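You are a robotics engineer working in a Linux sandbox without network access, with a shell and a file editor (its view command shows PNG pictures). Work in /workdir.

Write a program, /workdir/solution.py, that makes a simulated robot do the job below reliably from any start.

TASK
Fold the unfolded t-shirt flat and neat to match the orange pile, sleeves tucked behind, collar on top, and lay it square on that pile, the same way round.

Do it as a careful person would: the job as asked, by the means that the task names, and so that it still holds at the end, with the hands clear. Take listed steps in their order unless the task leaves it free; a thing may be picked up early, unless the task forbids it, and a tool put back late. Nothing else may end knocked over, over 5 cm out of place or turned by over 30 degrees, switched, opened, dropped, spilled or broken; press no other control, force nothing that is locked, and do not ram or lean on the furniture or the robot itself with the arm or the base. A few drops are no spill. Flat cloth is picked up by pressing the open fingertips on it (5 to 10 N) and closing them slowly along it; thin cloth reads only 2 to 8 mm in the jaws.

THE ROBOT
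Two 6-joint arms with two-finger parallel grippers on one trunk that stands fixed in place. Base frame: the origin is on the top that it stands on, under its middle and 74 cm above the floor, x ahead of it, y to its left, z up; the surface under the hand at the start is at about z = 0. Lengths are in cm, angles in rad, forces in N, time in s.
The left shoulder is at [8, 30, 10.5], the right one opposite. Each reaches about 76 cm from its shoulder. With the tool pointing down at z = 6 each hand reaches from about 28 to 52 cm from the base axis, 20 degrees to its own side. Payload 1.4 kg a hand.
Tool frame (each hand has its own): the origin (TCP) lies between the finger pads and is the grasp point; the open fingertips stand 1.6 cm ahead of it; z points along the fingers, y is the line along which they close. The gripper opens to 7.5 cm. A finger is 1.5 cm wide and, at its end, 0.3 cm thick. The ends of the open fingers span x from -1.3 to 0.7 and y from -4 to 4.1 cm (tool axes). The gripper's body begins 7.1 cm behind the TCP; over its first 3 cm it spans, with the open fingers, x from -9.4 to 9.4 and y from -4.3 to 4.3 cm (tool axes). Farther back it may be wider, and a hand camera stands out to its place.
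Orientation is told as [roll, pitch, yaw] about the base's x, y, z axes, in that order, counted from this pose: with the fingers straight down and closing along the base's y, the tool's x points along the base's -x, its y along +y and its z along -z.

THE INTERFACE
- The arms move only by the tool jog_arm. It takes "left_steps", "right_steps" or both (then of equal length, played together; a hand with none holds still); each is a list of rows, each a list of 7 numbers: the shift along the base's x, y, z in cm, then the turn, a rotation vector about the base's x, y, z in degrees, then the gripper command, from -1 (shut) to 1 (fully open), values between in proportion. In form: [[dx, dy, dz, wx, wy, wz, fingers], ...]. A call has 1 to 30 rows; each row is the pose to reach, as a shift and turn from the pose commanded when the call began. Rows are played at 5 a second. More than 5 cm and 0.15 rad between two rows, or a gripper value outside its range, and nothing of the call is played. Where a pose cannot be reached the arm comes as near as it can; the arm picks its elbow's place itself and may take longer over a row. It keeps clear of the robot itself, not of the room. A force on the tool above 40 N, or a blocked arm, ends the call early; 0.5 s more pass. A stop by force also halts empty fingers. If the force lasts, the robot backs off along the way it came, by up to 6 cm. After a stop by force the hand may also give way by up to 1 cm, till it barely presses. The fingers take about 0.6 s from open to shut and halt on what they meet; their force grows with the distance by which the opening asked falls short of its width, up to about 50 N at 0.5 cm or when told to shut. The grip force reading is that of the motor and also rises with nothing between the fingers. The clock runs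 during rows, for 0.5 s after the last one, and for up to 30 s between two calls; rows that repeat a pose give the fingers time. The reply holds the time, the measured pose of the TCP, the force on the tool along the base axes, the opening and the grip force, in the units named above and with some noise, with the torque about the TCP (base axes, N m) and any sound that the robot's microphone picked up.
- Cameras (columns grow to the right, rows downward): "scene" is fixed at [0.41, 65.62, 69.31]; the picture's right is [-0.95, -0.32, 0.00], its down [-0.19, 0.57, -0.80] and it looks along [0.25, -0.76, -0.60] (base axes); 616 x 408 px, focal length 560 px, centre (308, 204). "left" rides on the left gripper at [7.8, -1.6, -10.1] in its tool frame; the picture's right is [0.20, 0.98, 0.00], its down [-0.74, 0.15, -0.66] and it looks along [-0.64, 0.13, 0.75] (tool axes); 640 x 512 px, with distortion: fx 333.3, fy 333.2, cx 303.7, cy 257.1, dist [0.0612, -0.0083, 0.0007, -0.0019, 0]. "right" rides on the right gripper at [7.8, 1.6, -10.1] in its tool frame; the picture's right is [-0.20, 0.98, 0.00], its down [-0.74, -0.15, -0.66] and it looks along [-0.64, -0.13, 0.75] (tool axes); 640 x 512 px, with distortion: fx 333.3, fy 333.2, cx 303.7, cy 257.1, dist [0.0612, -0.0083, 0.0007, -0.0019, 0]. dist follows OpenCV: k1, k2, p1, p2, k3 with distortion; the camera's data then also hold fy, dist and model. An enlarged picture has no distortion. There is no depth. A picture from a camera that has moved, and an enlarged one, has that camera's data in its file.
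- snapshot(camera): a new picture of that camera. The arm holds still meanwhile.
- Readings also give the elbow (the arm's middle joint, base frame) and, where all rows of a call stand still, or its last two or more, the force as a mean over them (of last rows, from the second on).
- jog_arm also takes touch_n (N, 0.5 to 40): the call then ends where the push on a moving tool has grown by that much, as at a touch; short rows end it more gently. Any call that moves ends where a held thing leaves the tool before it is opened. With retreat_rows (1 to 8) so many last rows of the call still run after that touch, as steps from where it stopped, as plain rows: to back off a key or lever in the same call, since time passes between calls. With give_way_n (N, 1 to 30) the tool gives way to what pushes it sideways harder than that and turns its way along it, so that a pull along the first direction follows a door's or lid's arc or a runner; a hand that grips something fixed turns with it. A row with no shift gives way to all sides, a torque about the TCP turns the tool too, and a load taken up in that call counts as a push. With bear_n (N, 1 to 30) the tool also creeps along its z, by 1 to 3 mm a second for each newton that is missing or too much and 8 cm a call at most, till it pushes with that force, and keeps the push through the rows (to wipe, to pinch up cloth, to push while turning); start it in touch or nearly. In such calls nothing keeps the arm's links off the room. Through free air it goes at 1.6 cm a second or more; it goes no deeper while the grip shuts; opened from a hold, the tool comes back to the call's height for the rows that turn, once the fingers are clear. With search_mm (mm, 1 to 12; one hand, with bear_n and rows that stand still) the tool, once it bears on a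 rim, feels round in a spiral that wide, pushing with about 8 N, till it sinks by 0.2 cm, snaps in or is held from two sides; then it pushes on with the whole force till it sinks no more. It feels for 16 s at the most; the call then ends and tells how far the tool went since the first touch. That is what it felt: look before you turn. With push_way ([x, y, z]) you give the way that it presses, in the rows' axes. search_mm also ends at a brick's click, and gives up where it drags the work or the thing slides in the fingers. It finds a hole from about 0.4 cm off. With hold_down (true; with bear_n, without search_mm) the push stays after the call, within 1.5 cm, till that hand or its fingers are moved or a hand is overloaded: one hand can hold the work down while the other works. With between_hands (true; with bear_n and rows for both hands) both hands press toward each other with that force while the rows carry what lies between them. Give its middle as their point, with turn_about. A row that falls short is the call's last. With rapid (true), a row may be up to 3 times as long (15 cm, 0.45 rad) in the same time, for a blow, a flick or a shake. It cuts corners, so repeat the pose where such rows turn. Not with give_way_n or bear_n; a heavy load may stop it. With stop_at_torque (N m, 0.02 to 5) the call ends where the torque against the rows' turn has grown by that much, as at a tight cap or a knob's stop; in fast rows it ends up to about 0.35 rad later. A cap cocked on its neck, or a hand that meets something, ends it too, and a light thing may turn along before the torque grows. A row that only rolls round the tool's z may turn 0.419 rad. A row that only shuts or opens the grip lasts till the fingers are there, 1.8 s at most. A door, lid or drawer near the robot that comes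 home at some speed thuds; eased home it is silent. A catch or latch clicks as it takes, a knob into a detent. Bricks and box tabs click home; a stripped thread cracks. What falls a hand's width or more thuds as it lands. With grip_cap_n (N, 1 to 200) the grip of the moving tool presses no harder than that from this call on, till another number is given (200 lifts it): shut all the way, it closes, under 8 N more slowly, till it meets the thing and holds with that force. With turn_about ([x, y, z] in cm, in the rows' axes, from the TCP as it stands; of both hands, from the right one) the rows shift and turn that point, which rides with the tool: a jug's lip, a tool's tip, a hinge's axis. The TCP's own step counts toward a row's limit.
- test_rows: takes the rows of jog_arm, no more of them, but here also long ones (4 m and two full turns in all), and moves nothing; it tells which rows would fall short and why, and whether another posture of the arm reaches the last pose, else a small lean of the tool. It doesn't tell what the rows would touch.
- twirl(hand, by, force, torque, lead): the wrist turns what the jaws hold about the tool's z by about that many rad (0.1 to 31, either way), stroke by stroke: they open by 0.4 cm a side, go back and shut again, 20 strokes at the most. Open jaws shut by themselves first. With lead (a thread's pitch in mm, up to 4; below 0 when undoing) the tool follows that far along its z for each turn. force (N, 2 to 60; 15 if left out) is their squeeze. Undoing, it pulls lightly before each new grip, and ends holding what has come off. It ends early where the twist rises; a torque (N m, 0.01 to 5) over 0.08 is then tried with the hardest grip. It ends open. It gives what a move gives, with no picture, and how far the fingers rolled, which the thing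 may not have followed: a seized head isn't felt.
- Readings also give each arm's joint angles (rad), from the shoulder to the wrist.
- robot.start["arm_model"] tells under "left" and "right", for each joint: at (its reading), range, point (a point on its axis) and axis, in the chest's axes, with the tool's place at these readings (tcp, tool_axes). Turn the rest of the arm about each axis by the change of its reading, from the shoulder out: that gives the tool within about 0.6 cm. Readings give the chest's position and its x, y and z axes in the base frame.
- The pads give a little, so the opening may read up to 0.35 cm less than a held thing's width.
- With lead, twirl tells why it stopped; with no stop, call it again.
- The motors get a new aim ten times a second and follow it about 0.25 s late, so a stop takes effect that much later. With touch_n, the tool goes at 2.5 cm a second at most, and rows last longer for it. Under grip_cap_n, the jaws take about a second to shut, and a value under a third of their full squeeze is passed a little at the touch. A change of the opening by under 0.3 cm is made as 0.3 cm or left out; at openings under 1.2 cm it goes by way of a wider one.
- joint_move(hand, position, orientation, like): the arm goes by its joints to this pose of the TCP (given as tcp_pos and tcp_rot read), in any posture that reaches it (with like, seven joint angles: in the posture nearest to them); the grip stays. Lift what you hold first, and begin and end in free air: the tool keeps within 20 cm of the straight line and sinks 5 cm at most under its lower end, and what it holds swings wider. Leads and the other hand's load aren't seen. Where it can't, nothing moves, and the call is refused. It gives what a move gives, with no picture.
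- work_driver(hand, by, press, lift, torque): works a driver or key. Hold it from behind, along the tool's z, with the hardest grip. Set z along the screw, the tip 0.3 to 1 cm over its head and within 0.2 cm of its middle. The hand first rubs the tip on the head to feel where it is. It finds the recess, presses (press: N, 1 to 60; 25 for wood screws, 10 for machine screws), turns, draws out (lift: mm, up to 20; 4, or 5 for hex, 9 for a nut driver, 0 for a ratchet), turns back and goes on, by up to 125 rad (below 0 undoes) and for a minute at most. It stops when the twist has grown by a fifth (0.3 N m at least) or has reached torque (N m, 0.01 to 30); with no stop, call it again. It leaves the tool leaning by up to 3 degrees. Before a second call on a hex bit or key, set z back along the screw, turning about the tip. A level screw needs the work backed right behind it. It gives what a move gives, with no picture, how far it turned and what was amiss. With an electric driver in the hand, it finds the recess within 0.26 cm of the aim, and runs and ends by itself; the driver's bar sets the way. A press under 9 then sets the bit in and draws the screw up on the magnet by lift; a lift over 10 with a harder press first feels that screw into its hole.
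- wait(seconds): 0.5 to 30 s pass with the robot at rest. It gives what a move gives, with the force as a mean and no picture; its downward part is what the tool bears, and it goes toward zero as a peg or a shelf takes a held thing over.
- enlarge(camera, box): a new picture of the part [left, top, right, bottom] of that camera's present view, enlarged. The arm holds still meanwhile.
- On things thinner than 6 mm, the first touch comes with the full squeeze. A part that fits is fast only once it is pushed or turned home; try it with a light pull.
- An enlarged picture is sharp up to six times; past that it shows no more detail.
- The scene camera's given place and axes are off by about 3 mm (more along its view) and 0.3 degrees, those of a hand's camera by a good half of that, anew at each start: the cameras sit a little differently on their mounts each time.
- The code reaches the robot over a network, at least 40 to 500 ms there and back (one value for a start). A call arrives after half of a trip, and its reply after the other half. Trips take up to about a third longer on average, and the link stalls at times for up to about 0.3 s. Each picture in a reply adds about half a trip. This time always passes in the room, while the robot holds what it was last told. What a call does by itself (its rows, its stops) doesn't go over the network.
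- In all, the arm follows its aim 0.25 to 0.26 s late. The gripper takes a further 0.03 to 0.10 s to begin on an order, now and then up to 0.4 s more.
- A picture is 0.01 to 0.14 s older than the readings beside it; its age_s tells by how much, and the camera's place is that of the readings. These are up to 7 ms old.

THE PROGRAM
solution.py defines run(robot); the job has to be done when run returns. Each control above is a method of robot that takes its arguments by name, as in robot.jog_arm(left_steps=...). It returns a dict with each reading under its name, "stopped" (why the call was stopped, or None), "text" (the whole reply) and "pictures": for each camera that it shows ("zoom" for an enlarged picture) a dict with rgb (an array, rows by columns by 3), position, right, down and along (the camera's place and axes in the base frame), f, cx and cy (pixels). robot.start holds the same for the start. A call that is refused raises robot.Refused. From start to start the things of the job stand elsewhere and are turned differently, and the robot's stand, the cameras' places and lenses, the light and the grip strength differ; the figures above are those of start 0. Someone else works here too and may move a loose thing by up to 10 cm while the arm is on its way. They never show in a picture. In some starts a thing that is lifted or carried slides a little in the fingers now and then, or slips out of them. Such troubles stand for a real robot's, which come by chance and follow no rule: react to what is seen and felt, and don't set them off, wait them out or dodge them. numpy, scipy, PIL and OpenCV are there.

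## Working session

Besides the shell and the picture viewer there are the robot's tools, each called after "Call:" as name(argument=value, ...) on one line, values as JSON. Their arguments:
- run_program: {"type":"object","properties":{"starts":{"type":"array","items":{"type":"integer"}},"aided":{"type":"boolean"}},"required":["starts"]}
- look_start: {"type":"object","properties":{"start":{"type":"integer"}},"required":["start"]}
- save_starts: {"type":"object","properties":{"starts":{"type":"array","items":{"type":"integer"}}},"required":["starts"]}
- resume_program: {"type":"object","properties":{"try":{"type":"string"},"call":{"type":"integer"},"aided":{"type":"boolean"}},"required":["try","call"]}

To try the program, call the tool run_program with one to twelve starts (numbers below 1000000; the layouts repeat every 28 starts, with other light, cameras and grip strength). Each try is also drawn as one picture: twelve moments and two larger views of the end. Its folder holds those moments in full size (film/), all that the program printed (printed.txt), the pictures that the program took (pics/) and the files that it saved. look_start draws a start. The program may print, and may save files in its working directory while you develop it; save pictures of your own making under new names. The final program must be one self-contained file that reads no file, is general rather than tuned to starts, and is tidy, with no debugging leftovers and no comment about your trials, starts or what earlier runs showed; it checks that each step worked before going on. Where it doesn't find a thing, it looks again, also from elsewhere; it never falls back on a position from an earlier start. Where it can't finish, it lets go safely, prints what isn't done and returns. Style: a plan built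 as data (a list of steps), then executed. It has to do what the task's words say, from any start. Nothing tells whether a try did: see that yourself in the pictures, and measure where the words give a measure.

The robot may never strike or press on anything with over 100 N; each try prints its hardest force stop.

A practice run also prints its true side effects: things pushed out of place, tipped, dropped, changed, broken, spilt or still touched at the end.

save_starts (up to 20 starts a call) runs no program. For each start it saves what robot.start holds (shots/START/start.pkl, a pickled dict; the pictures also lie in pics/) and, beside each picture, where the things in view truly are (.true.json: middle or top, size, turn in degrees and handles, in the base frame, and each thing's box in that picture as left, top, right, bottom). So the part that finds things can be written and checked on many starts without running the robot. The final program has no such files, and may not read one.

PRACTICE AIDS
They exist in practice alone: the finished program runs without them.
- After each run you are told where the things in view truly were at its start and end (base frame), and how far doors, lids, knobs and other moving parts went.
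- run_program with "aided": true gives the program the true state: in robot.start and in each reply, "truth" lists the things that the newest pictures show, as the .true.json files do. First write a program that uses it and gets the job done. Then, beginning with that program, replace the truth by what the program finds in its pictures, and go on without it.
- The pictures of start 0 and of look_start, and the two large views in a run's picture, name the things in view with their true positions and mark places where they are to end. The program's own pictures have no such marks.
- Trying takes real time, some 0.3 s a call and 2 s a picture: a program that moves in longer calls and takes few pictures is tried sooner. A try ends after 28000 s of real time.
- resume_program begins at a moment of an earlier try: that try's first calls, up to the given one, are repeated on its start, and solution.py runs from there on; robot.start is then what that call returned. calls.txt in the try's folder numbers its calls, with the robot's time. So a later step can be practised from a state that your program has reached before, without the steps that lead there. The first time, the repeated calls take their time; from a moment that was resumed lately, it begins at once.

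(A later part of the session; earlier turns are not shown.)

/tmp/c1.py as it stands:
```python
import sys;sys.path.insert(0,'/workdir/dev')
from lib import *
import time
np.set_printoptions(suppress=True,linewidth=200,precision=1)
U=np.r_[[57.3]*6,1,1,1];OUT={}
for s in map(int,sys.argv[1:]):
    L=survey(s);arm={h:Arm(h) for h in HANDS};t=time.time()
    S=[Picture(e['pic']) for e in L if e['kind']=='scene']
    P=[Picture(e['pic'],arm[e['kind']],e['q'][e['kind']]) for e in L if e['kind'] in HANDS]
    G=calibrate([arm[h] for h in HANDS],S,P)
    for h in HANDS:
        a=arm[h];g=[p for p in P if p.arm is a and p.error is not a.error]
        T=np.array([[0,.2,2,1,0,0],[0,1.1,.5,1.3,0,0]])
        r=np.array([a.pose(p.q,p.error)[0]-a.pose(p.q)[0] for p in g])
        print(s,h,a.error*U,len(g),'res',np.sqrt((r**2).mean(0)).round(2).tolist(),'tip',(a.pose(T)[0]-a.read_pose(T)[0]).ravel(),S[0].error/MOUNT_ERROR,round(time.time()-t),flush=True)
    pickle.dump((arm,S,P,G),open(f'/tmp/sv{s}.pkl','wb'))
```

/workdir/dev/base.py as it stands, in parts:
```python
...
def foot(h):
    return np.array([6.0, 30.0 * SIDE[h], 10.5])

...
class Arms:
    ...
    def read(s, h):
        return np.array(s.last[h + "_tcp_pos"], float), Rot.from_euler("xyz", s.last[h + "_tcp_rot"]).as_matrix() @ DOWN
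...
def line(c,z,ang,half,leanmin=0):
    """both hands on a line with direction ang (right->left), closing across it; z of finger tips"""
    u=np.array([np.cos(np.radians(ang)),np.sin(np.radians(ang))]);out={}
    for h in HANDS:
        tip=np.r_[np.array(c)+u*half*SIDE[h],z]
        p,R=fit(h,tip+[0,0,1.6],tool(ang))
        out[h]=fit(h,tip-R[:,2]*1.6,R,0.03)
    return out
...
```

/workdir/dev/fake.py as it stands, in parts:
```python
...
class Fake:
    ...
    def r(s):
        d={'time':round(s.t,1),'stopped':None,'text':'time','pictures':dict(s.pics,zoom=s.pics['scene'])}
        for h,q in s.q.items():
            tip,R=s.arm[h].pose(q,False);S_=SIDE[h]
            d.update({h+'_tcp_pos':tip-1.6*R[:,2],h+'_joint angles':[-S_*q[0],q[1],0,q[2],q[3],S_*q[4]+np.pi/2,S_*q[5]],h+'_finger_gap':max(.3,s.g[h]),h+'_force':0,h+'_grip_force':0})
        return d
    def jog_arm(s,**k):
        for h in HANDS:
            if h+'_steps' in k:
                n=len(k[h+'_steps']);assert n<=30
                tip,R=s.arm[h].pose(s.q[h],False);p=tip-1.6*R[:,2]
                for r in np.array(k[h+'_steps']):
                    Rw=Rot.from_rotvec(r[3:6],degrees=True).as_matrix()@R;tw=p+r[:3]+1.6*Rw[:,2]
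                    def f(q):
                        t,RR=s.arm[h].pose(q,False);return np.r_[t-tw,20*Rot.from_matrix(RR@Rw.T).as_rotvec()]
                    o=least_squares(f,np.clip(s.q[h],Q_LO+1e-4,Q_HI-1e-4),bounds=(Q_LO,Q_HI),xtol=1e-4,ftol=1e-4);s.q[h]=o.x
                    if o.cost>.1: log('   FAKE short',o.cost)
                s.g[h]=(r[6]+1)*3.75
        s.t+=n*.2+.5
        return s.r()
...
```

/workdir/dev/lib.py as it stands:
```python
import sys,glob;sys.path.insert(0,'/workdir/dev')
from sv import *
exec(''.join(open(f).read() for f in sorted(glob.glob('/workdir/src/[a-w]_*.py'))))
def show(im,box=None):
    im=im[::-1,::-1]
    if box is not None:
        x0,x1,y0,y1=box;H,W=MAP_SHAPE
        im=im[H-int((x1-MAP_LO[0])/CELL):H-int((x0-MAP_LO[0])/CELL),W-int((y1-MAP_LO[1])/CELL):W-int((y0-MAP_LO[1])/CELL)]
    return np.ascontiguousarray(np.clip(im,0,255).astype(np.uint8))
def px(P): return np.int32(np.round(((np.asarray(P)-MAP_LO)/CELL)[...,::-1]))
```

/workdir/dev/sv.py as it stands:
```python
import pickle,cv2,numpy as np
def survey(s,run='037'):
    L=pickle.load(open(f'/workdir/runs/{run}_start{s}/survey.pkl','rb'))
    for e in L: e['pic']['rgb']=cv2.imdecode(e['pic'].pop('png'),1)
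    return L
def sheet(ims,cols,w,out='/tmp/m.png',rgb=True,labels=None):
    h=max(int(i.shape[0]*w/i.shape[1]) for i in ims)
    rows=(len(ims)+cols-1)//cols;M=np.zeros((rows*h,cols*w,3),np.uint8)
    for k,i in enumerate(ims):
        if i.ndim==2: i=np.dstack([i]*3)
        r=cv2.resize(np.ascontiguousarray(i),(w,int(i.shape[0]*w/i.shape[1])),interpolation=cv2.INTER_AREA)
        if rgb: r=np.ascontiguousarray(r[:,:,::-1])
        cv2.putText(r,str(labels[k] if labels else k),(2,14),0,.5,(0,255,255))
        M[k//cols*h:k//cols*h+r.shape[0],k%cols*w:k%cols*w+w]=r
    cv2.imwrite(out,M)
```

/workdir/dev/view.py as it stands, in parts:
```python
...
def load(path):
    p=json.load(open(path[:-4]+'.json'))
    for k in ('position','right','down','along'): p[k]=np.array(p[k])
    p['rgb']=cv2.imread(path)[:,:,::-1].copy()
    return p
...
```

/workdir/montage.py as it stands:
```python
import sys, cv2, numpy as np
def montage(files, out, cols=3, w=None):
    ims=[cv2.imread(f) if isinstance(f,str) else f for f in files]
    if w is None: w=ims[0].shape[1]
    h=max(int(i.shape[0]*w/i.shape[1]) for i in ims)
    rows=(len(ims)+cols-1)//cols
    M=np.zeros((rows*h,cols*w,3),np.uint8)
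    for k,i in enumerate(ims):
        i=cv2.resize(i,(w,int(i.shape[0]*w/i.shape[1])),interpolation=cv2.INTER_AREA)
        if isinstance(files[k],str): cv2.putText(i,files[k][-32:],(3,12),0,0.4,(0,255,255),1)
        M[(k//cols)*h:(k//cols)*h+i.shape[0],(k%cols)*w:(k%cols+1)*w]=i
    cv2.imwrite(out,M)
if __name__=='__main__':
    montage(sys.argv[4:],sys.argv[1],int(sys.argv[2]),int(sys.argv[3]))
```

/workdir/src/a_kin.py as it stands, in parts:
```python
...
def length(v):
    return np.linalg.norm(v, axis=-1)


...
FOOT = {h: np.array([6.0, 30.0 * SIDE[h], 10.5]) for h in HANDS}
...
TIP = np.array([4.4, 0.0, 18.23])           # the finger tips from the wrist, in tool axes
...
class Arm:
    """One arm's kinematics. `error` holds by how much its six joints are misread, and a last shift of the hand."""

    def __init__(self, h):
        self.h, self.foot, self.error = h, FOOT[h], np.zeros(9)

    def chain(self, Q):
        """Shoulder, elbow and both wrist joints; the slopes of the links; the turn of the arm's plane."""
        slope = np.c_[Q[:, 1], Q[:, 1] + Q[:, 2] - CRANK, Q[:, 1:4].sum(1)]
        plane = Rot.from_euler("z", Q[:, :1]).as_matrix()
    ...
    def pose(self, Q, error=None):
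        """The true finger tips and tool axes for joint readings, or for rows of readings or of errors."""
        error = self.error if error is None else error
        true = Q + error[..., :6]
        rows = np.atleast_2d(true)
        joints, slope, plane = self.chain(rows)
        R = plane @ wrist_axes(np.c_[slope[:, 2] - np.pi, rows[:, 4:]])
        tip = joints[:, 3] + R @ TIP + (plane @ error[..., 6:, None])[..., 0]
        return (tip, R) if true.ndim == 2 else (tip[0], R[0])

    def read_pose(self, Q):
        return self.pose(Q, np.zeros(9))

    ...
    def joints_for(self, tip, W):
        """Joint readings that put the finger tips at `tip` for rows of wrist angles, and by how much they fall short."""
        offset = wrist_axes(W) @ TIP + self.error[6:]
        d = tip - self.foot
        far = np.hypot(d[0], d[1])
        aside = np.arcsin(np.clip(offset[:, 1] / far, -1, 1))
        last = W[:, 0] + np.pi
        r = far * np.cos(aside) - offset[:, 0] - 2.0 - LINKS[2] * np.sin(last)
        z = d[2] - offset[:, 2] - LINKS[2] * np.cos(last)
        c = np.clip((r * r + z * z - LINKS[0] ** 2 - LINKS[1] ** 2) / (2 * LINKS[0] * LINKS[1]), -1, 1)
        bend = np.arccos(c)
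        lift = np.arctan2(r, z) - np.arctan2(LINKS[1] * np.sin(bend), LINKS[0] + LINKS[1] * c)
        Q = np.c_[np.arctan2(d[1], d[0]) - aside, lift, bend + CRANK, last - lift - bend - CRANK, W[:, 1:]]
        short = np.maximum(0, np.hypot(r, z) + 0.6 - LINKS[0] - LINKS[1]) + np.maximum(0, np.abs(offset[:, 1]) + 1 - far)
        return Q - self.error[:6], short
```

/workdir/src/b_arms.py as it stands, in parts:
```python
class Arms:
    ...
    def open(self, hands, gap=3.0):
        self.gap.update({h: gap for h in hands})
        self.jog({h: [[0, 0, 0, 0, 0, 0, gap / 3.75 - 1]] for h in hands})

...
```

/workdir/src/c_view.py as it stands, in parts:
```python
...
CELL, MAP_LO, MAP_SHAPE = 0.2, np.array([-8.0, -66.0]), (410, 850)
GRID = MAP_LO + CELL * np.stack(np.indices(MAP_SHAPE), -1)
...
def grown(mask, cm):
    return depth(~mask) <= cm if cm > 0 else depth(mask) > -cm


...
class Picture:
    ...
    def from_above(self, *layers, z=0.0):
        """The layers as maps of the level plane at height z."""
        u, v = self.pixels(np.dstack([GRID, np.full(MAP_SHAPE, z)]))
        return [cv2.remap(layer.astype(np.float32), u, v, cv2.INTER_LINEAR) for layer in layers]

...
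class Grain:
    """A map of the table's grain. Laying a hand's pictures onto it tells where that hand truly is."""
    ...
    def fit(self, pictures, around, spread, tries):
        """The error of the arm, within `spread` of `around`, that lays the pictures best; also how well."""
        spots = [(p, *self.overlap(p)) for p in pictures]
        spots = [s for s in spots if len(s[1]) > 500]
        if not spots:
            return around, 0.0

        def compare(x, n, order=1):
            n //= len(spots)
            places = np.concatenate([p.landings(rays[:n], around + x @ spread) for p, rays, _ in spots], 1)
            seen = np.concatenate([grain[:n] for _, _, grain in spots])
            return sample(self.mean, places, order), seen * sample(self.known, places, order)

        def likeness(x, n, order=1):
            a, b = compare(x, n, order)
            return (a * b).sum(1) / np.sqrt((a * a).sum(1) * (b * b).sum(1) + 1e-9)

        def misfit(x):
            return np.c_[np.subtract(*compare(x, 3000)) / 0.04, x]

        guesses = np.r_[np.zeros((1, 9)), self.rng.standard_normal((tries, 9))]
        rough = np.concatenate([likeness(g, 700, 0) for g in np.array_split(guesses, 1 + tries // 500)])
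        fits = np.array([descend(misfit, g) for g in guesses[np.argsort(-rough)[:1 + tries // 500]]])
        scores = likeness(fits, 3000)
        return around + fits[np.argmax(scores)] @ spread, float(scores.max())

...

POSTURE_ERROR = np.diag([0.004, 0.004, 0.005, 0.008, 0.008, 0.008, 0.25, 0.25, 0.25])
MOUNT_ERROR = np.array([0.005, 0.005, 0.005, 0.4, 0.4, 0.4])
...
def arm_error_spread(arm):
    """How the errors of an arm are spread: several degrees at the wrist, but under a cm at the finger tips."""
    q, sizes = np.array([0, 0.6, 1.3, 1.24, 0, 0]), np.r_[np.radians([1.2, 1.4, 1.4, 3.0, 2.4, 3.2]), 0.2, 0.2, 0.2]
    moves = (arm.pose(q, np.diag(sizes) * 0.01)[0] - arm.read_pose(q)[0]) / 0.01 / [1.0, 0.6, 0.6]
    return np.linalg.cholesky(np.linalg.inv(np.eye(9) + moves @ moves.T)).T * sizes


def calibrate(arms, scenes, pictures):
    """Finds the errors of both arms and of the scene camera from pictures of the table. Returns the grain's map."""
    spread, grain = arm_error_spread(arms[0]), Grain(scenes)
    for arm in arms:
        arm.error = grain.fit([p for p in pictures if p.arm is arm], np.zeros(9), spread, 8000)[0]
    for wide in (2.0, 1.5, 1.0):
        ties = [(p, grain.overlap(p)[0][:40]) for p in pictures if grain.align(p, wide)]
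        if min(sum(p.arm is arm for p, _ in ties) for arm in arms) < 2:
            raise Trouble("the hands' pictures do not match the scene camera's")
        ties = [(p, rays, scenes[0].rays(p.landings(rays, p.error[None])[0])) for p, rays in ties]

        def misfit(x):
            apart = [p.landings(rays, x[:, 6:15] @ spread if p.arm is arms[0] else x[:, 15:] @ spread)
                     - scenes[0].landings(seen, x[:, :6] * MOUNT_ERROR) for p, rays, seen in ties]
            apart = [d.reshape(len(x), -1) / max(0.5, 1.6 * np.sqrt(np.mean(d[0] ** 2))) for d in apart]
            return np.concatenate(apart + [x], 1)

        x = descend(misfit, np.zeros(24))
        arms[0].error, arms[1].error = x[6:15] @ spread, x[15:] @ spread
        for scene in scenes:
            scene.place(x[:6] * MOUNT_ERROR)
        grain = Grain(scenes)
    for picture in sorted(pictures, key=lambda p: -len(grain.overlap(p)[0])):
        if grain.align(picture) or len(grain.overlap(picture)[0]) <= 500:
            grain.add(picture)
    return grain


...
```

View /workdir/start0/pics/000_scene.png

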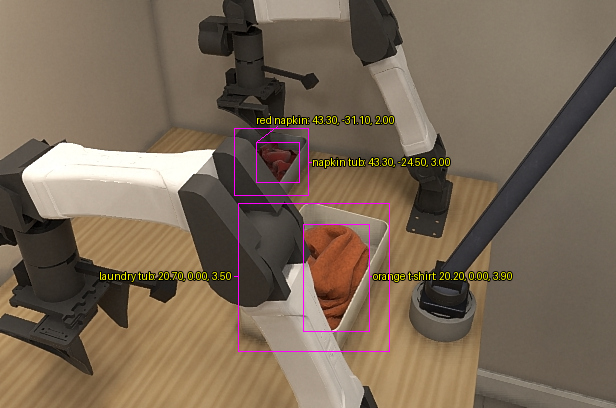

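```bash
cd /workdir; python3 - <<'E'
import re
p='src/a_kin.py';s=open(p).read()
s=s.replace('''    """One arm's kinematics. `error` holds by how much its six joints are misread, and a last shift of the hand."""''','''    """One arm's kinematics. `error` holds by how much its six joints are misread, and shifts of its hand and foot."""''')
s=s.replace("h, FOOT[h], np.zeros(9)","h, FOOT[h], np.zeros(ERRORS)")
s=s.replace("(plane @ error[..., 6:, None])[..., 0]","(plane @ error[..., 6:9, None])[..., 0] + error[..., 9:]")
s=s.replace("self.pose(Q, np.zeros(9))","self.pose(Q, np.zeros(ERRORS))")
s=s.replace("@ TIP + self.error[6:]","@ TIP + self.error[6:9]").replace("d = tip - self.foot\n","d = tip - self.foot - self.error[9:]\n")
s=s.replace("Q_LO = ","ERRORS = 12                                 # how many errors of an arm are calibrated\nQ_LO = ",1)
open(p,'w').write(s)
p='src/c_view.py';s=open(p).read()
s=s.replace("np.r_[np.zeros((1, 9)), self.rng.standard_normal((tries, 9))]","np.r_[np.zeros((1, len(spread))), self.rng.standard_normal((tries, len(spread)))]")
s=s.replace("0.008, 0.25, 0.25, 0.25])","0.008, 0.25, 0.25, 0.25, 0, 0, 0])[:9]")
s=s.replace('''    q, sizes = np.array([0, 0.6, 1.3, 1.24, 0, 0]), np.r_[np.radians([1.2, 1.4, 1.4, 3.0, 2.4, 3.2]), 0.2, 0.2, 0.2]
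''','''    q = np.array([0, 0.6, 1.3, 1.24, 0, 0])
    sizes = np.r_[np.radians([1.2, 1.4, 1.4, 3.0, 2.4, 3.2]), 0.25, 0.2, 0.25, 0.5, 0.35, 0.35]
''').replace("np.eye(9) + moves","np.eye(ERRORS) + moves")
s=s.replace("is arm], np.zeros(9), spread","is arm], np.zeros(ERRORS), spread")
s=s.replace("x[:, 6:15] @ spread if p.arm is arms[0] else x[:, 15:] @ spread","x[:, own[p.arm]] @ spread")
s=s.replace("    spread, grain = arm_error_spread(arms[0]), Grain(scenes)\n","    spread, grain = arm_error_spread(arms[0]), Grain(scenes)\n    own = {arm: slice(6 + i * ERRORS, 6 + (i + 1) * ERRORS) for i, arm in enumerate(arms)}\n")
s=s.replace("np.zeros(24))","np.zeros(6 + 2 * ERRORS))").replace("        arms[0].error, arms[1].error = x[6:15] @ spread, x[15:] @ spread\n","        for arm in arms:\n            arm.error = x[own[arm]] @ spread\n")
open(p,'w').write(s)
E
sed -i 's/U=np.r_\[\[57.3\]\*6,1,1,1\]/U=np.r_[[57.3]*6,[1]*6]/' /tmp/c1.py; sed -i 's/pose(s.q\[h\],False)/read_pose(s.q[h])/; s/pose(q,False)/read_pose(q)/g' dev/fake.py
export OMP_NUM_THREADS=1 OPENBLAS_NUM_THREADS=1
(python3 /tmp/c1.py 0 1 2 3 4 5 > /tmp/o1.txt 2>&1 &) ; python3 /tmp/c1.py 6 7 8 9 10 11 > /tmp/o2.txt 2>&1; sleep 5; cat /tmp/o1.txt /tmp/o2.txt
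```

```text
0 left [-0.3  1.2 -2.5 -2.   0.4  1.2  0.2  0.3  0.  -1.9  0.2  0. ] 11 res [0.17, 0.17, 0.27] tip [ 0.5  0.3  0.2 -0.1  0.1  0.3] [-0.3 -1.2  0.7  1.3 -0.8  3. ] 19
0 right [-0.8  1.1 -0.7  2.6  2.5  2.  -0.5  0.3 -0.   1.1 -0.1 -0. ] 6 res [0.44, 0.24, 0.31] tip [-0.3  0.5  0.1 -0.5  0.1 -0.7] [-0.3 -1.2  0.7  1.3 -0.8  3. ] 19
1 left [ 1.   0.6 -0.9 -0.4 -2.7  0.6  0.3 -0.1  0.2 -1.1  0.6  0.3] 11 res [0.23, 0.22, 0.22] tip [-0.2 -0.   0.5 -0.4  0.5  0.4] [ 0.5 -2.4  1.   0.7  0.8  3.1] 17
1 right [ 0.7  0.5 -0.5  2.  -1.2 -1.4 -0.2  0.2 -0.   0.8 -0.8 -0. ] 6 res [0.31, 0.23, 0.26] tip [-0.1 -0.6  0.2 -0.3 -0.2 -0.3] [ 0.5 -2.4  1.   0.7  0.8  3.1] 17
2 left [-0.4  0.8 -1.2  0.3  1.6 -1.1 -0.5 -0.   0.1 -0.3 -0.2  0.2] 11 res [0.27, 0.24, 0.18] tip [-0.3  0.2  0.3 -0.6  0.   0.1] [ 0.1 -1.8  0.3  0.5  0.3  2.5] 19
2 right [ 0.9  0.6 -1.4  1.7 -2.5  3.7 -0.1 -0.1 -0.1  0.1  0.2 -0.1] 6 res [0.24, 0.29, 0.13] tip [ 0.1 -0.6  0.2 -0.3 -0.2 -0.1] [ 0.1 -1.8  0.3  0.5  0.3  2.5] 19
3 left [-0.8  0.6 -1.9 -1.8  2.3 -0.5 -0.2  0.1 -0.1 -1.4 -0.4 -0.2] 11 res [0.15, 0.19, 0.2] tip [ 0.3  0.2 -0.1 -0.1 -0.2  0.2] [-0.7 -1.   1.1  0.6  0.3  1.5] 16
3 right [ 0.   0.7 -2.2  3.6 -0.8 -5.8 -0.4  0.3 -0.2  1.   0.  -0.3] 6 res [0.35, 0.21, 0.47] tip [ 0.2  0.6  0.3 -0.4  0.6 -0.2] [-0.7 -1.   1.1  0.6  0.3  1.5] 16
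4 left [-1.   0.5 -1.2 -2.7  1.7 -0.2  0.2  0.   0.2 -1.9  0.1  0.4] 11 res [0.22, 0.21, 0.24] tip [ 0.1  0.3  0.5 -0.2 -0.2  0.8] [ 0.8 -0.8  0.8  0.5  2.3  2.9] 16
4 right [-0.4  1.  -3.3  7.5  0.3  1.4  0.1  0.4 -0.4  1.6 -0.7 -0.8] 6 res [0.21, 0.25, 0.33] tip [ 0.3 -0.4  0.3 -0.6 -0.6 -0.6] [ 0.8 -0.8  0.8  0.5  2.3  2.9] 16
5 left [-0.7  0.3 -1.4 -0.2  1.7  0.2  0.3 -0.2  0.  -0.6  0.4  0. ] 11 res [0.13, 0.09, 0.28] tip [0.6 0.4 0.4 0.3 0.1 0.5] [-1.2 -1.1  0.4  0.3 -0.3  1.3] 19
5 right [-0.   0.9 -0.6  0.4  0.2 -0.5 -0.  -0.3  0.1  0.2 -0.2  0.2] 6 res [0.24, 0.21, 0.28] tip [ 0.3 -0.4  0.1  0.1 -0.4 -0.3] [-1.2 -1.1  0.4  0.3 -0.3  1.3] 19
6 left [-0.2  0.3  0.   3.1  0.9 -0.  -0.3  0.1  0.   0.8 -0.1  0. ] 11 res [0.18, 0.12, 0.1] tip [-0.9  0.2  0.3 -0.9  0.1 -0.3] [-0.7 -2.4 -1.   0.5  0.1  1.5] 20
6 right [-0.7  0.4 -2.2 -0.3  1.9 -1.  -0.3  0.5 -0.2 -0.9 -0.2 -0.5] 6 res [0.24, 0.21, 0.28] tip [ 0.2  0.7 -0.2 -0.3  0.4 -0. ] [-0.7 -2.4 -1.   0.5  0.1  1.5] 20
7 left [-0.8  0.1 -0.3 -1.9  0.8 -0.8  0.3  0.   0.1 -0.6  0.8  0.2] 11 res [0.18, 0.27, 0.2] tip [0.7 0.7 0.1 0.6 0.4 0.3] [-1.2 -0.4  0.8 -1.  -0.8  2.7] 17
7 right [ 0.1  0.3 -0.7  1.3  0.2  2.5 -0.2  0.  -0.   0.9 -0.5 -0. ] 6 res [0.3, 0.22, 0.1] tip [ 0.6 -0.6  0.2  0.4 -0.6  0.1] [-1.2 -0.4  0.8 -1.  -0.8  2.7] 17
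8 left [ 0.3  0.4  0.   0.3 -1.7  6.1 -0.1  0.   0.2 -0.4  0.7  0.4] 11 res [0.28, 0.18, 0.22] tip [-0.7 -0.2  0.5 -0.7 -0.   0.2] [ 1.3 -0.9  0.4  0.1  1.   2.6] 18
8 right [ 0.3  0.6 -0.9  3.5 -1.6  1.8 -0.2  0.6 -0.   0.7 -0.8 -0.1] 6 res [0.21, 0.24, 0.31] tip [-0.5 -0.7  0.3 -0.8 -0.6 -0.3] [ 1.3 -0.9  0.4  0.1  1.   2.6] 18
9 left [-0.5  0.2  0.  -0.   1.5  1.2  0.   0.1  0.1 -0.4  0.1  0.1] 11 res [0.11, 0.19, 0.18] tip [-0.4  0.3  0.1 -0.4  0.1  0. ] [ 0.4 -0.3  1.3 -0.7  2.1  1.6] 15
9 right [ 0.4  0.6 -0.9  3.  -0.5 -1.9 -0.1  0.3 -0.1  0.9 -0.7 -0.1] 6 res [0.24, 0.14, 0.25] tip [-0.1 -0.3  0.2 -0.3 -0.1 -0.4] [ 0.4 -0.3  1.3 -0.7  2.1  1.6] 15
10 left [ 0.8  0.6 -1.7  2.5 -1.1  2.1  0.2 -0.1 -0.1  0.1  0.4 -0.1] 11 res [0.11, 0.09, 0.16] tip [ 0.2  0.2  0.4 -0.3  0.5 -0. ] [ 0.9 -1.4 -1.1  1.   1.5  1.6] 19
10 right [ 0.2  0.9 -2.2  0.1  1.1 -2.   0.2 -0.   0.1 -0.9 -0.9  0.3] 6 res [0.27, 0.19, 0.33] tip [ 0.5 -0.3  0.7 -0.  -0.2  0.7] [ 0.9 -1.4 -1.1  1.   1.5  1.6] 19
11 left [-0.6  1.1 -0.9 -2.4  2.  -1.3 -0.5  0.1  0.2 -1.  -0.2  0.4] 11 res [0.26, 0.21, 0.31] tip [ 0.   0.4  0.3 -0.2  0.1  0.2] [ 0.  -1.9  0.5  0.9 -0.3  2. ] 18
11 right [-0.1 -0.3  0.1  0.8  0.1 -2.1  0.   0.4  0.   0.4  0.   0.1] 6 res [0.35, 0.25, 0.25] tip [0.  0.5 0.3 0.1 0.5 0.3] [ 0.  -1.9  0.5  0.9 -0.3  2. ] 18
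```

```bash
cd /workdir
for r in 005 006 007 008 009 010 013 014 015 016 017 018 019 020 021; do echo "$r: $(ls runs/${r}_start27 | tr '\n' ' ') pics $(ls runs/${r}_start27/pics/*.png 2>/dev/null| wc -l) calls $(wc -l < runs/${r}_start27/calls.txt)"; done
```

```text
005: calls.txt film film.png pics printed.txt solution.py  pics 16 calls 25
006: calls.txt film film.png pics printed.txt solution.py  pics 1 calls 24
007: calls.txt film film.png pics printed.txt solution.py  pics 4 calls 28
008: calls.txt film film.png pics printed.txt solution.py  pics 6 calls 34
009: calls.txt film film.png pics printed.txt solution.py  pics 1 calls 34
010: calls.txt film film.png pics printed.txt solution.py  pics 12 calls 58
013: calls.txt film film.png log.txt pics printed.txt solution.py  pics 6 calls 56
014: calls.txt film film.png log.txt pics printed.txt solution.py  pics 9 calls 75
015: calls.txt film film.png log.txt pics printed.txt solution.py  pics 8 calls 91
016: calls.txt film film.png log.txt pics printed.txt solution.py  pics 4 calls 103
017: calls.txt film film.png log.txt pics printed.txt solution.py  pics 23 calls 162
018: calls.txt film film.png log.txt pics printed.txt solution.py  pics 3 calls 100
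019: calls.txt film film.png log.txt pics printed.txt solution.py  pics 8 calls 113
020: calls.txt film film.png log.txt pics printed.txt solution.py  pics 6 calls 109
021: calls.txt film film.png log.txt pics printed.txt solution.py  pics 4 calls 125
```

```bash
cd /workdir; for r in 013 014 015 020; do ls runs/${r}_start27/pics/*.png; sed -n '/^def run/,$p' runs/${r}_start27/solution.py; done; python3 montage.py /tmp/m.png 5 400 runs/013_start27/pics/*.png runs/014_start27/pics/*.png runs/015_start27/pics/*.png
```

```text
runs/013_start27/pics/059_scene.png
runs/013_start27/pics/060_left.png
runs/013_start27/pics/061_right.png
runs/013_start27/pics/064_scene.png
runs/013_start27/pics/070_left.png
runs/013_start27/pics/071_zoom.png
def run(robot):
    a=Arms(robot)
    L='left';Rr='right'
    a.go(**hem((26,33),47,-12,lean=80),hold=3)
    truth(a);a.snap(L);a.snap(Rr)
    P0=np.array([26,33.]);P1=np.array([63,24.])
    path={L:[],Rr:[]}
    for t in np.linspace(0,1,23)[1:]:
        z=47+(5-47)*t
        g=hem(P0+(P1-P0)*t,z,-14,lean=75-35*t)
        for h in HANDS: path[h].append((*g[h],-1))
    a.play(path)
    truth(a)
    a.go(left=(*a.cmd[L],1),right=(*a.cmd[Rr],1),n=1)
    a.go(left=aim(L,a.cmd[L][0]+[0,0,14],50),right=aim(Rr,a.cmd[Rr][0]+[0,0,14],60))
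    c=np.array([42,28.])
    a.go(right=([38,-20,25],tool(20,40)),joint=True)
    a.go(left=view_pose(L,c,26,26,vmax=220),joint=True,hold=2)
    p=a.snap(L);zoom(a,L,p,c,26,26)
runs/014_start27/pics/073_zoom.png
runs/014_start27/pics/082_scene.png
runs/014_start27/pics/084_scene.png
runs/014_start27/pics/086_scene.png
runs/014_start27/pics/088_scene.png
runs/014_start27/pics/090_scene.png
runs/014_start27/pics/092_scene.png
runs/014_start27/pics/093_left.png
runs/014_start27/pics/094_right.png
def run(robot):
    a=Arms(robot)
    pinch(a,L_,[41.5,45],gap=3.5,spin=60)
    pinch(a,R_,[35,16.5],gap=3.5,spin=0)
    truth(a)
    a.go(**pair((42,28),20,-10,17,45))
    truth(a)
    a.go(**pair((48,26),46,-10,19,85),hold=2)
    truth(a)
    for half in (20.5,22,23.5):
        a.go(**pair((48,26),46,-10,half,85),hold=3)
        truth(a)
    a.snap(L_);a.snap(R_)
runs/015_start27/pics/097_right.png
runs/015_start27/pics/100_scene.png
runs/015_start27/pics/102_scene.png
runs/015_start27/pics/104_scene.png
runs/015_start27/pics/106_scene.png
runs/015_start27/pics/108_scene.png
runs/015_start27/pics/114_left.png
runs/015_start27/pics/115_scene.png
def run(robot):
    a=Arms(robot)
    a.go(**pair((48,26),46,-10,25,85),hold=2)
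    truth(a)
    a.go(**pair((62,24),34,-10,25,80),hold=2)
    truth(a)
    for t in (.33,.66,1):
        a.go(**pair((62-24*t,24+4*t),34-30*t,-10,25,80-55*t),speed=14)
        truth(a)
    release(a)
    park(a)
    overhead(a,(48,26))
    truth(a)
runs/020_start27/pics/118_scene.png
runs/020_start27/pics/128_scene.png
runs/020_start27/pics/130_scene.png
runs/020_start27/pics/132_scene.png
runs/020_start27/pics/138_left.png
runs/020_start27/pics/139_scene.png
def run(robot):
    a=Arms(robot)
    grab(a,L_,[38.3,38.5],-35,gap=3.2,prefer=0)
    grab(a,R_,[33.2,9.3],0,gap=3.2)
    sp={h:np.degrees(ik(h,*a.cmd[h])[5]) for h in HANDS};print(sp)
    def two(c,z,half,lean,ang=-8):
        u=np.array([-np.sin(np.radians(ang)),np.cos(np.radians(ang))])
        return {h:aim(h,np.r_[np.array(c)+u*half*SIDE[h],z],lean,sp[h]) for h in HANDS}
    sweep(a,[two((42,24),20,14.6,30),two((52,23),44,14.6,75)],hold=3,grip_cap_n=200)
    truth(a)
    sweep(a,[two((63,23),37,14.6,75)],hold=3)
    truth(a)
    sweep(a,[two((63-36*t,23+5*t),37-34*t**1.2,14.4,75-65*t) for t in (.25,.5,.75,1)])
    truth(a)
    release(a)
    park(a)
    overhead(a,(46,24))
    truth(a)
```

View /tmp/m.png

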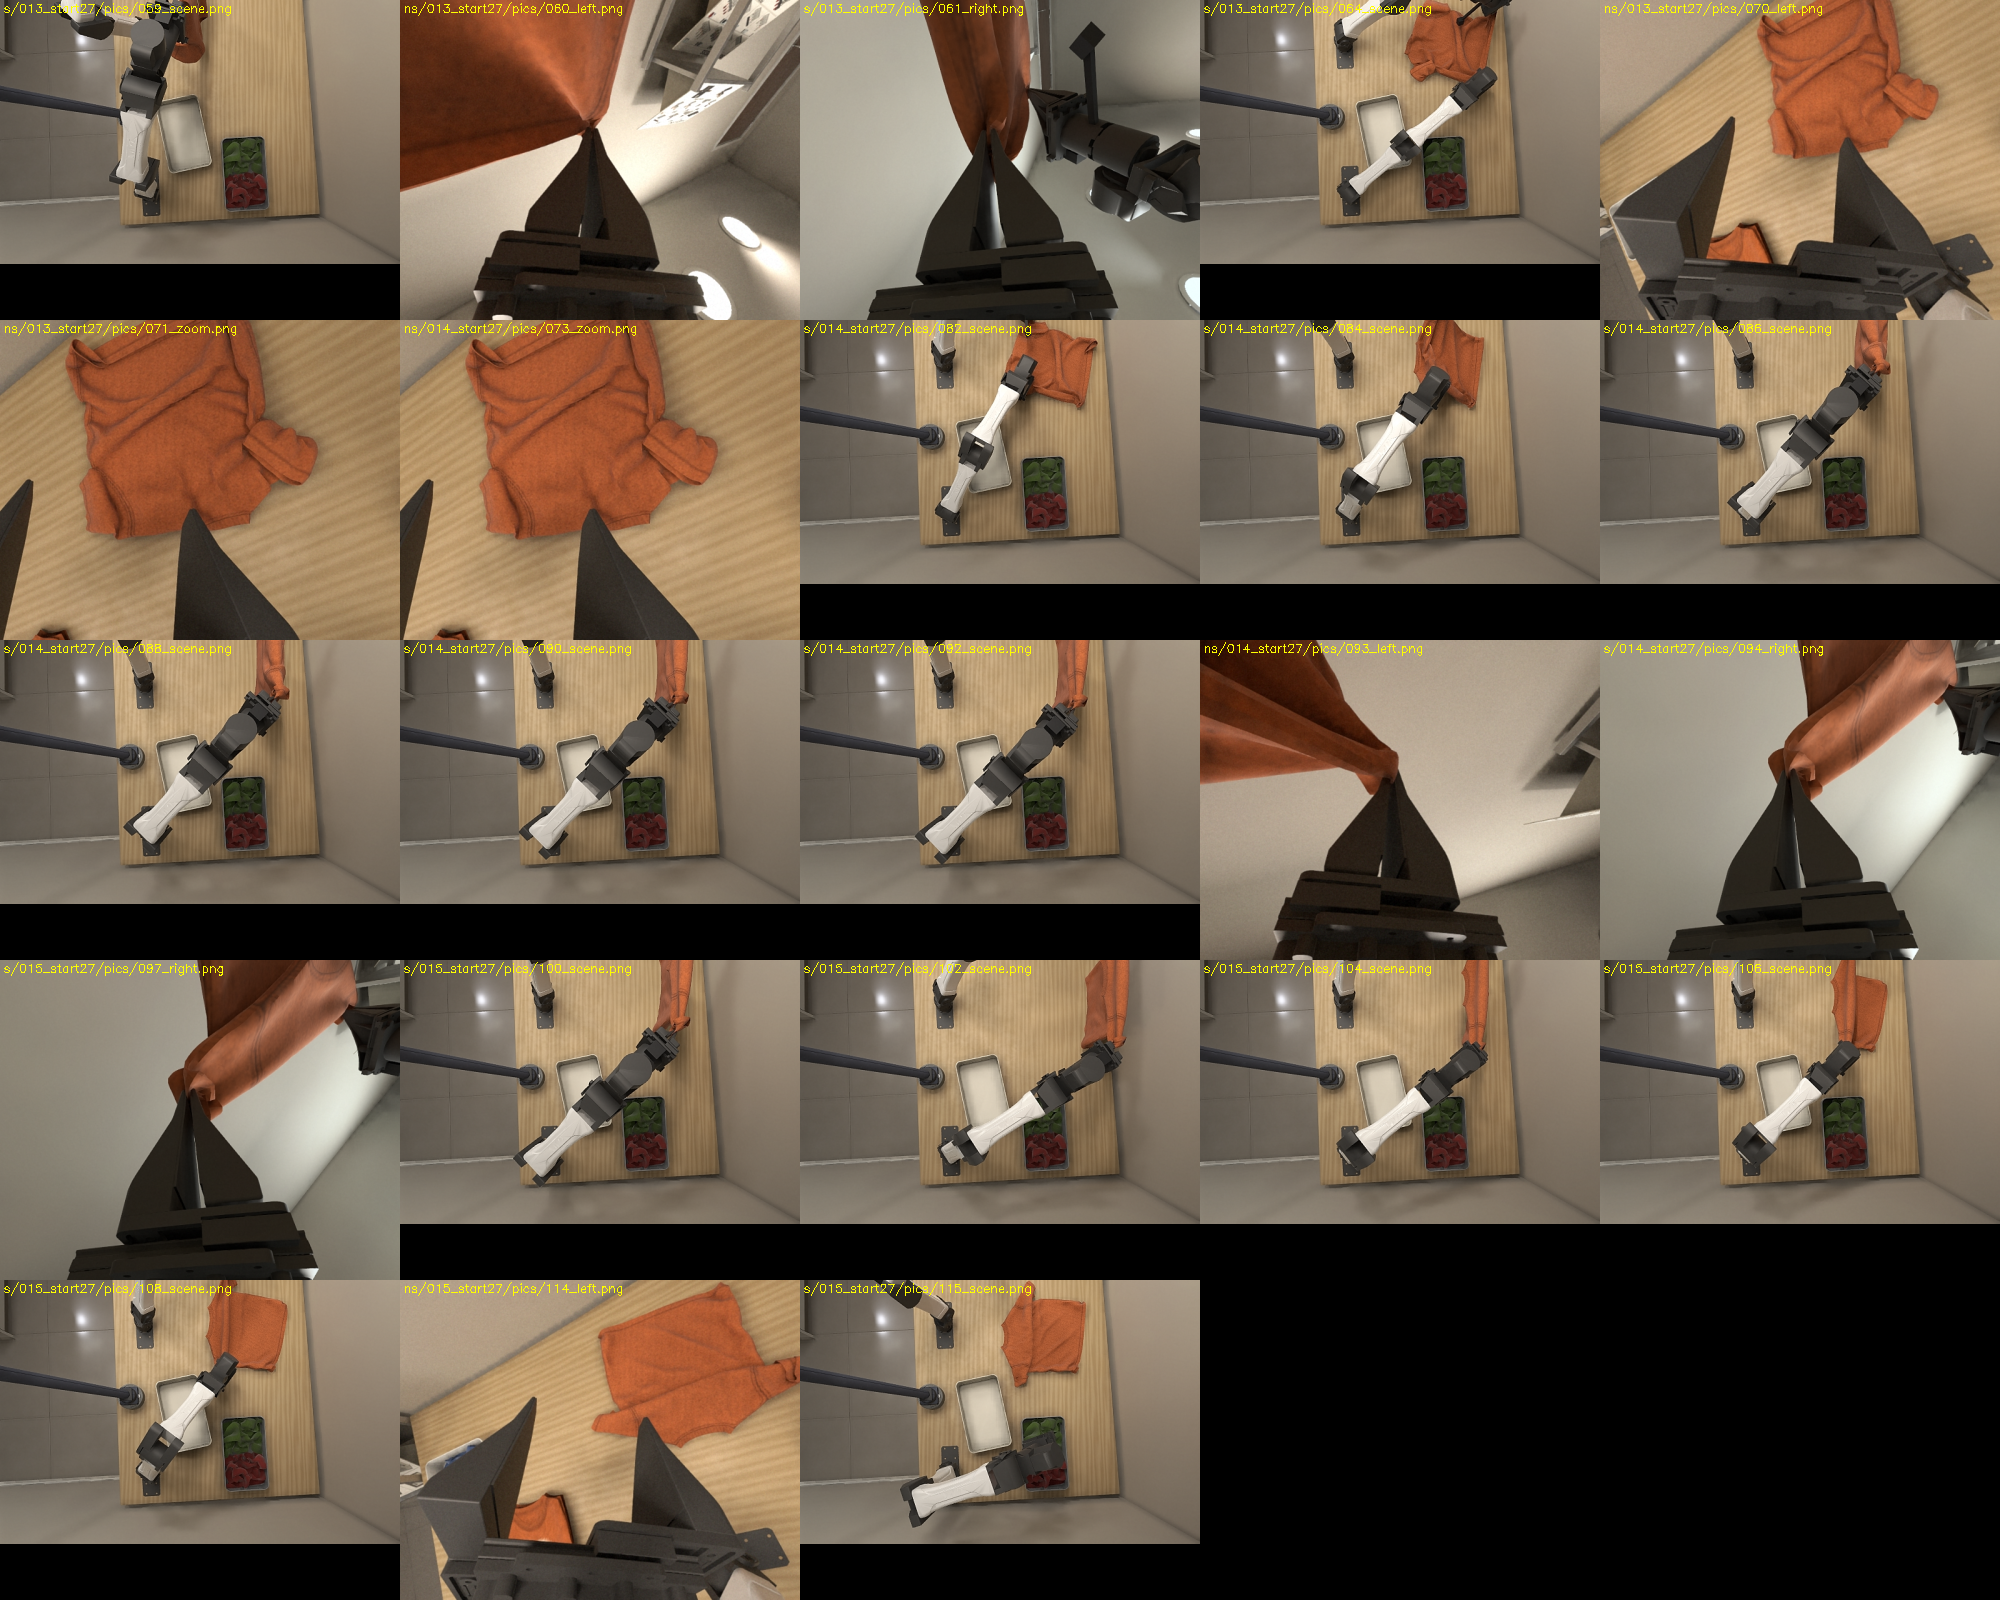

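```bash
cd /workdir; cat > /tmp/r1.py <<'E'
import sys;sys.path.insert(0,'/workdir/dev')
from lib import *
ims=[]
for s in range(12):
    arm,S,P,G=pickle.load(open(f'/tmp/sv{s}.pkl','rb'))
    W=np.zeros(MAP_SHAPE);O=np.zeros(MAP_SHAPE);N=np.zeros(MAP_SHAPE)
    for p in S[:1]+S[1:]+P:
        w,=p.from_above(p.wood);near=length(GRID-p.eye[:2])<2.0*p.eye[2]
        W+=grown(grown(w>.9,-.6),.6)&near
        o,=p.from_above(p.orange,z=4.2);O+=(o>.5)&near
    im=np.dstack([np.minimum(O,4)*60,np.minimum(W,1)*100+np.minimum(W,5)*30,np.minimum(W,1)*100])
    im[::50]=90;im[:,30::50]=90
    ims.append(show(im))
sheet(ims,3,660)
E
sed -i 's/^from lib import \*/from lib import */' /tmp/r1.py; python3 /tmp/r1.py
```

```text
(no output)
```

View /tmp/m.png

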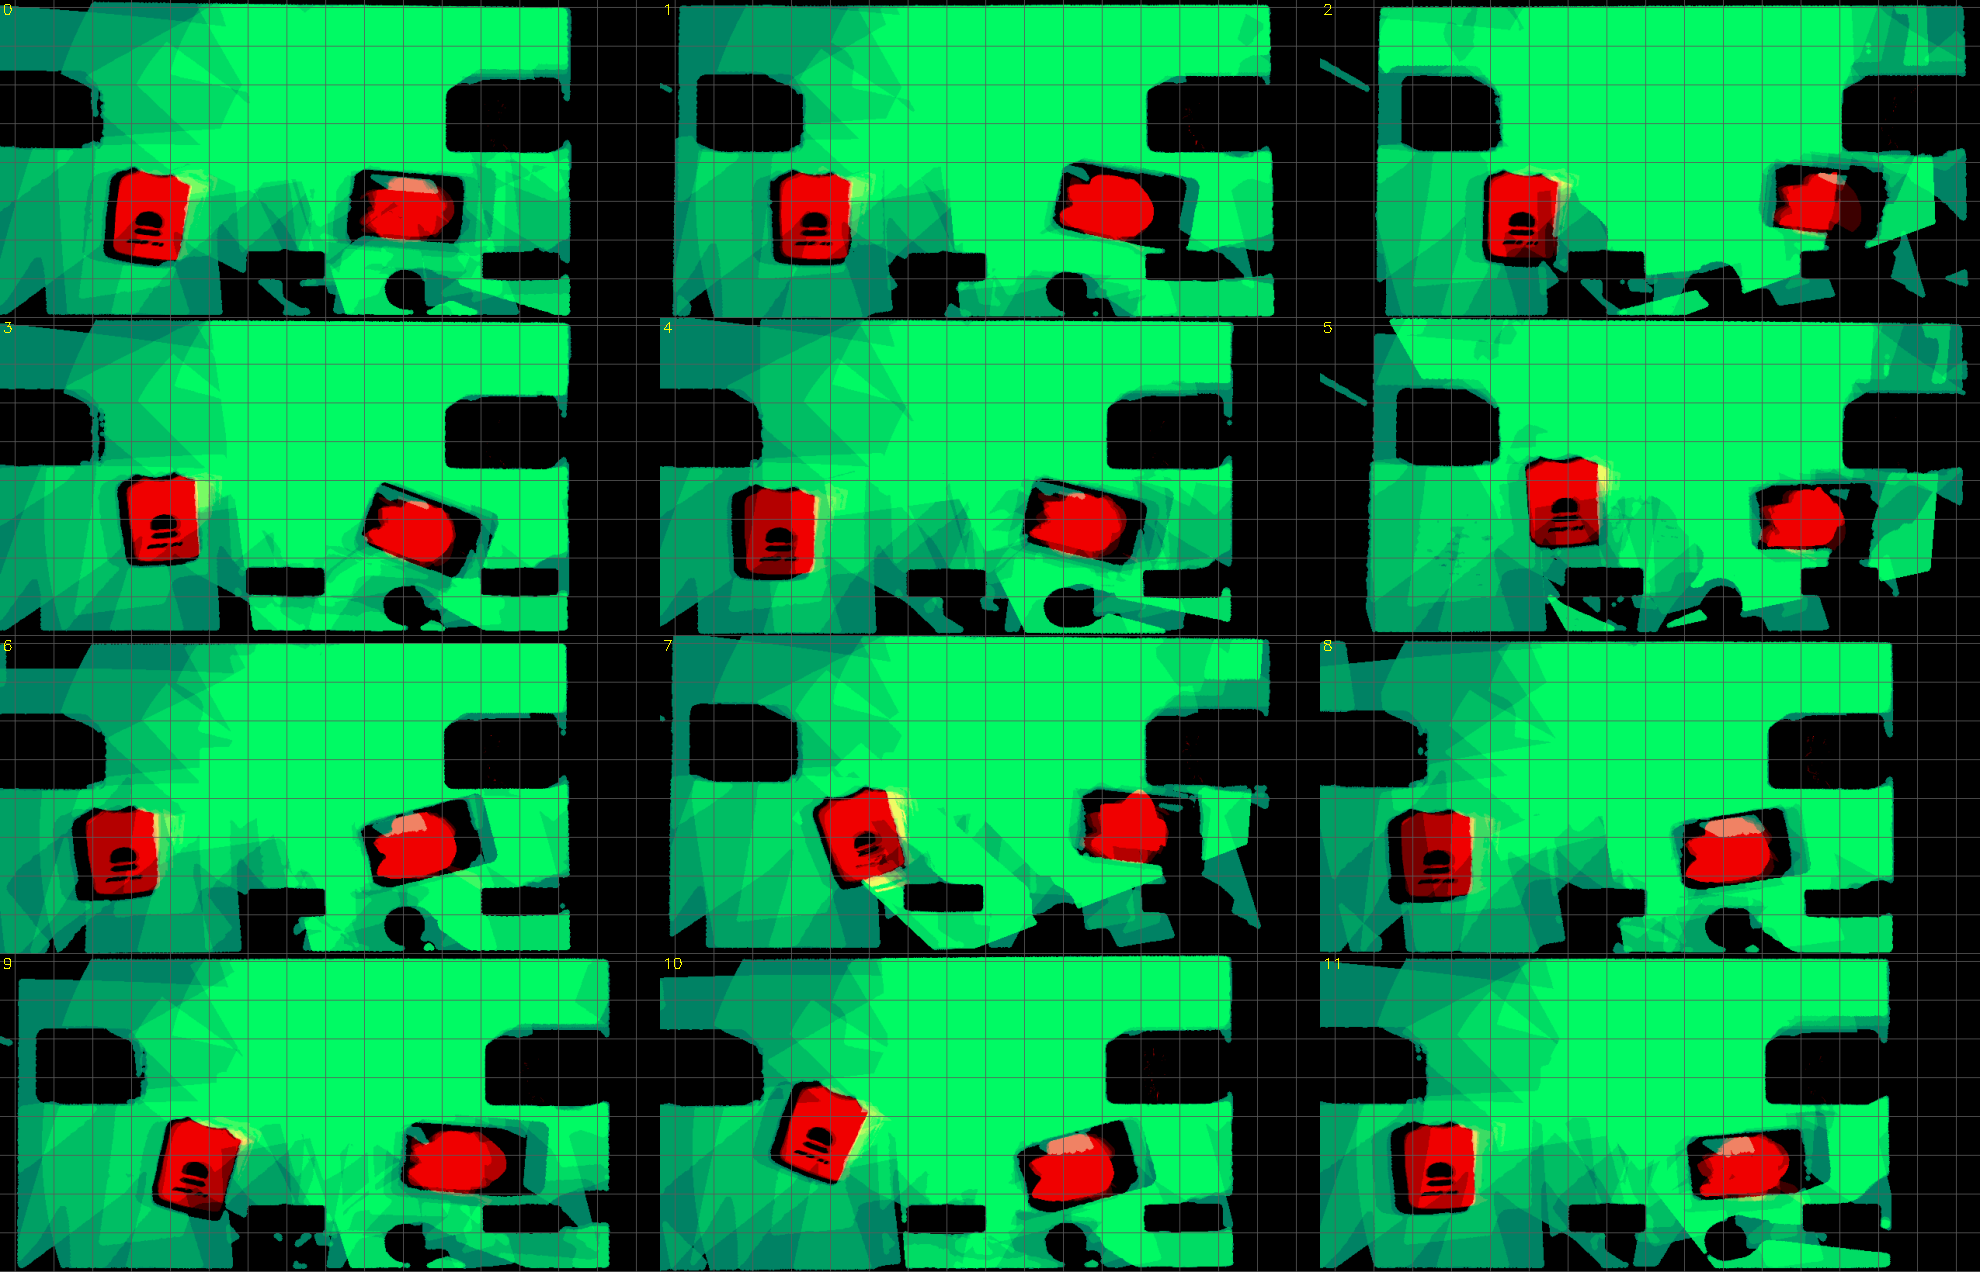

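```bash
cd /workdir; cat > /tmp/r2.py <<'E'
import sys;sys.path.insert(0,'/workdir/dev')
from lib import *
ims=[]
for s in (0,3,5,7):
    L=[e for e in survey(s) if e['kind']=='left']
    m=np.median([e['pic']['rgb'] for e in L],0).astype(np.uint8);d=L[0]['pic'];print(d['f'],d['cx'],d['cy'],m.shape)
    for k in np.arange(-1,1.01,.2):
        cv2.line(m,(int(d['cx']+k*d['f']),0),(int(d['cx']+k*d['f']),512),(0,255,0) if abs(k)<.01 else (0,0,255));cv2.line(m,(0,int(d['cy']+k*d['f'])),(640,int(d['cy']+k*d['f'])),(0,255,0) if abs(k)<.01 else (0,0,255))
    ims.append(m)
sheet(ims,2,640)
E
python3 /tmp/r2.py; sed -n '/^def run/,$p' runs/037_start0/solution.py
```

```text
333.3 303.7 257.1 (512, 640, 3)
333.3 303.7 257.1 (512, 640, 3)
333.3 303.7 257.1 (512, 640, 3)
333.3 303.7 257.1 (512, 640, 3)
def run(robot):
    a=Arms(robot);out=[]
    def keep(kind,p,h=None):
        p=dict(p);p['png']=cv2.imencode('.png',p.pop('rgb'))[1];out.append(dict(kind=kind,pic=p,q={g:a.joints(g) for g in HANDS}))
    def scene(zoom=False):
        keep('scene',robot.snapshot(camera='scene')['pictures']['scene'])
        if zoom:
            H,W=robot.start['pictures']['scene']['rgb'].shape[:2]
            for i in (0,1):
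                for j in (0,1): keep('zoom',robot.enlarge(camera='scene',box=[i*W//2,j*H//2,(i+1)*W//2,(j+1)*H//2])['pictures']['zoom'])
    for c in ('scene',)+HANDS: keep(c,robot.start['pictures'][c])
    def snap(h): keep(h,robot.snapshot(camera=h)['pictures'][h])
    def view(h,c,half,side=None): a.reach(h,view_posture(a,h,A(*c),A(*half),side),hold=2);snap(h)
    def low(h,xy,spin):
        a.reach(h,a.solve(h,at(xy,17),axes(90+bearing(A(*xy)-FOOT[h][:2])+spin))[0],hold=2);snap(h)
    view(L_,(52,55),(15,28));view(L_,(24,62),(17,20))
    scene(True)
    view(R_,(50,0),(15,25),0);view(R_,(50,5),(15,18),1);view(R_,(50,0),(15,18),-1)
    low(R_,(46,-2),0);view(R_,(22,-12),(14,25))
    a.go(R_,(32,-36,22),90)
    view(L_,(22,48),(16,20));scene(True);view(L_,(30,22),(15,25))
    view(L_,(50,10),(15,25),0);view(L_,(48,5),(15,18),1);view(L_,(48,15),(15,18),-1)
    low(L_,(46,12),0);low(L_,(46,12),80);low(L_,(46,12),-80);scene()
    pickle.dump(out,open('survey.pkl','wb'))
```

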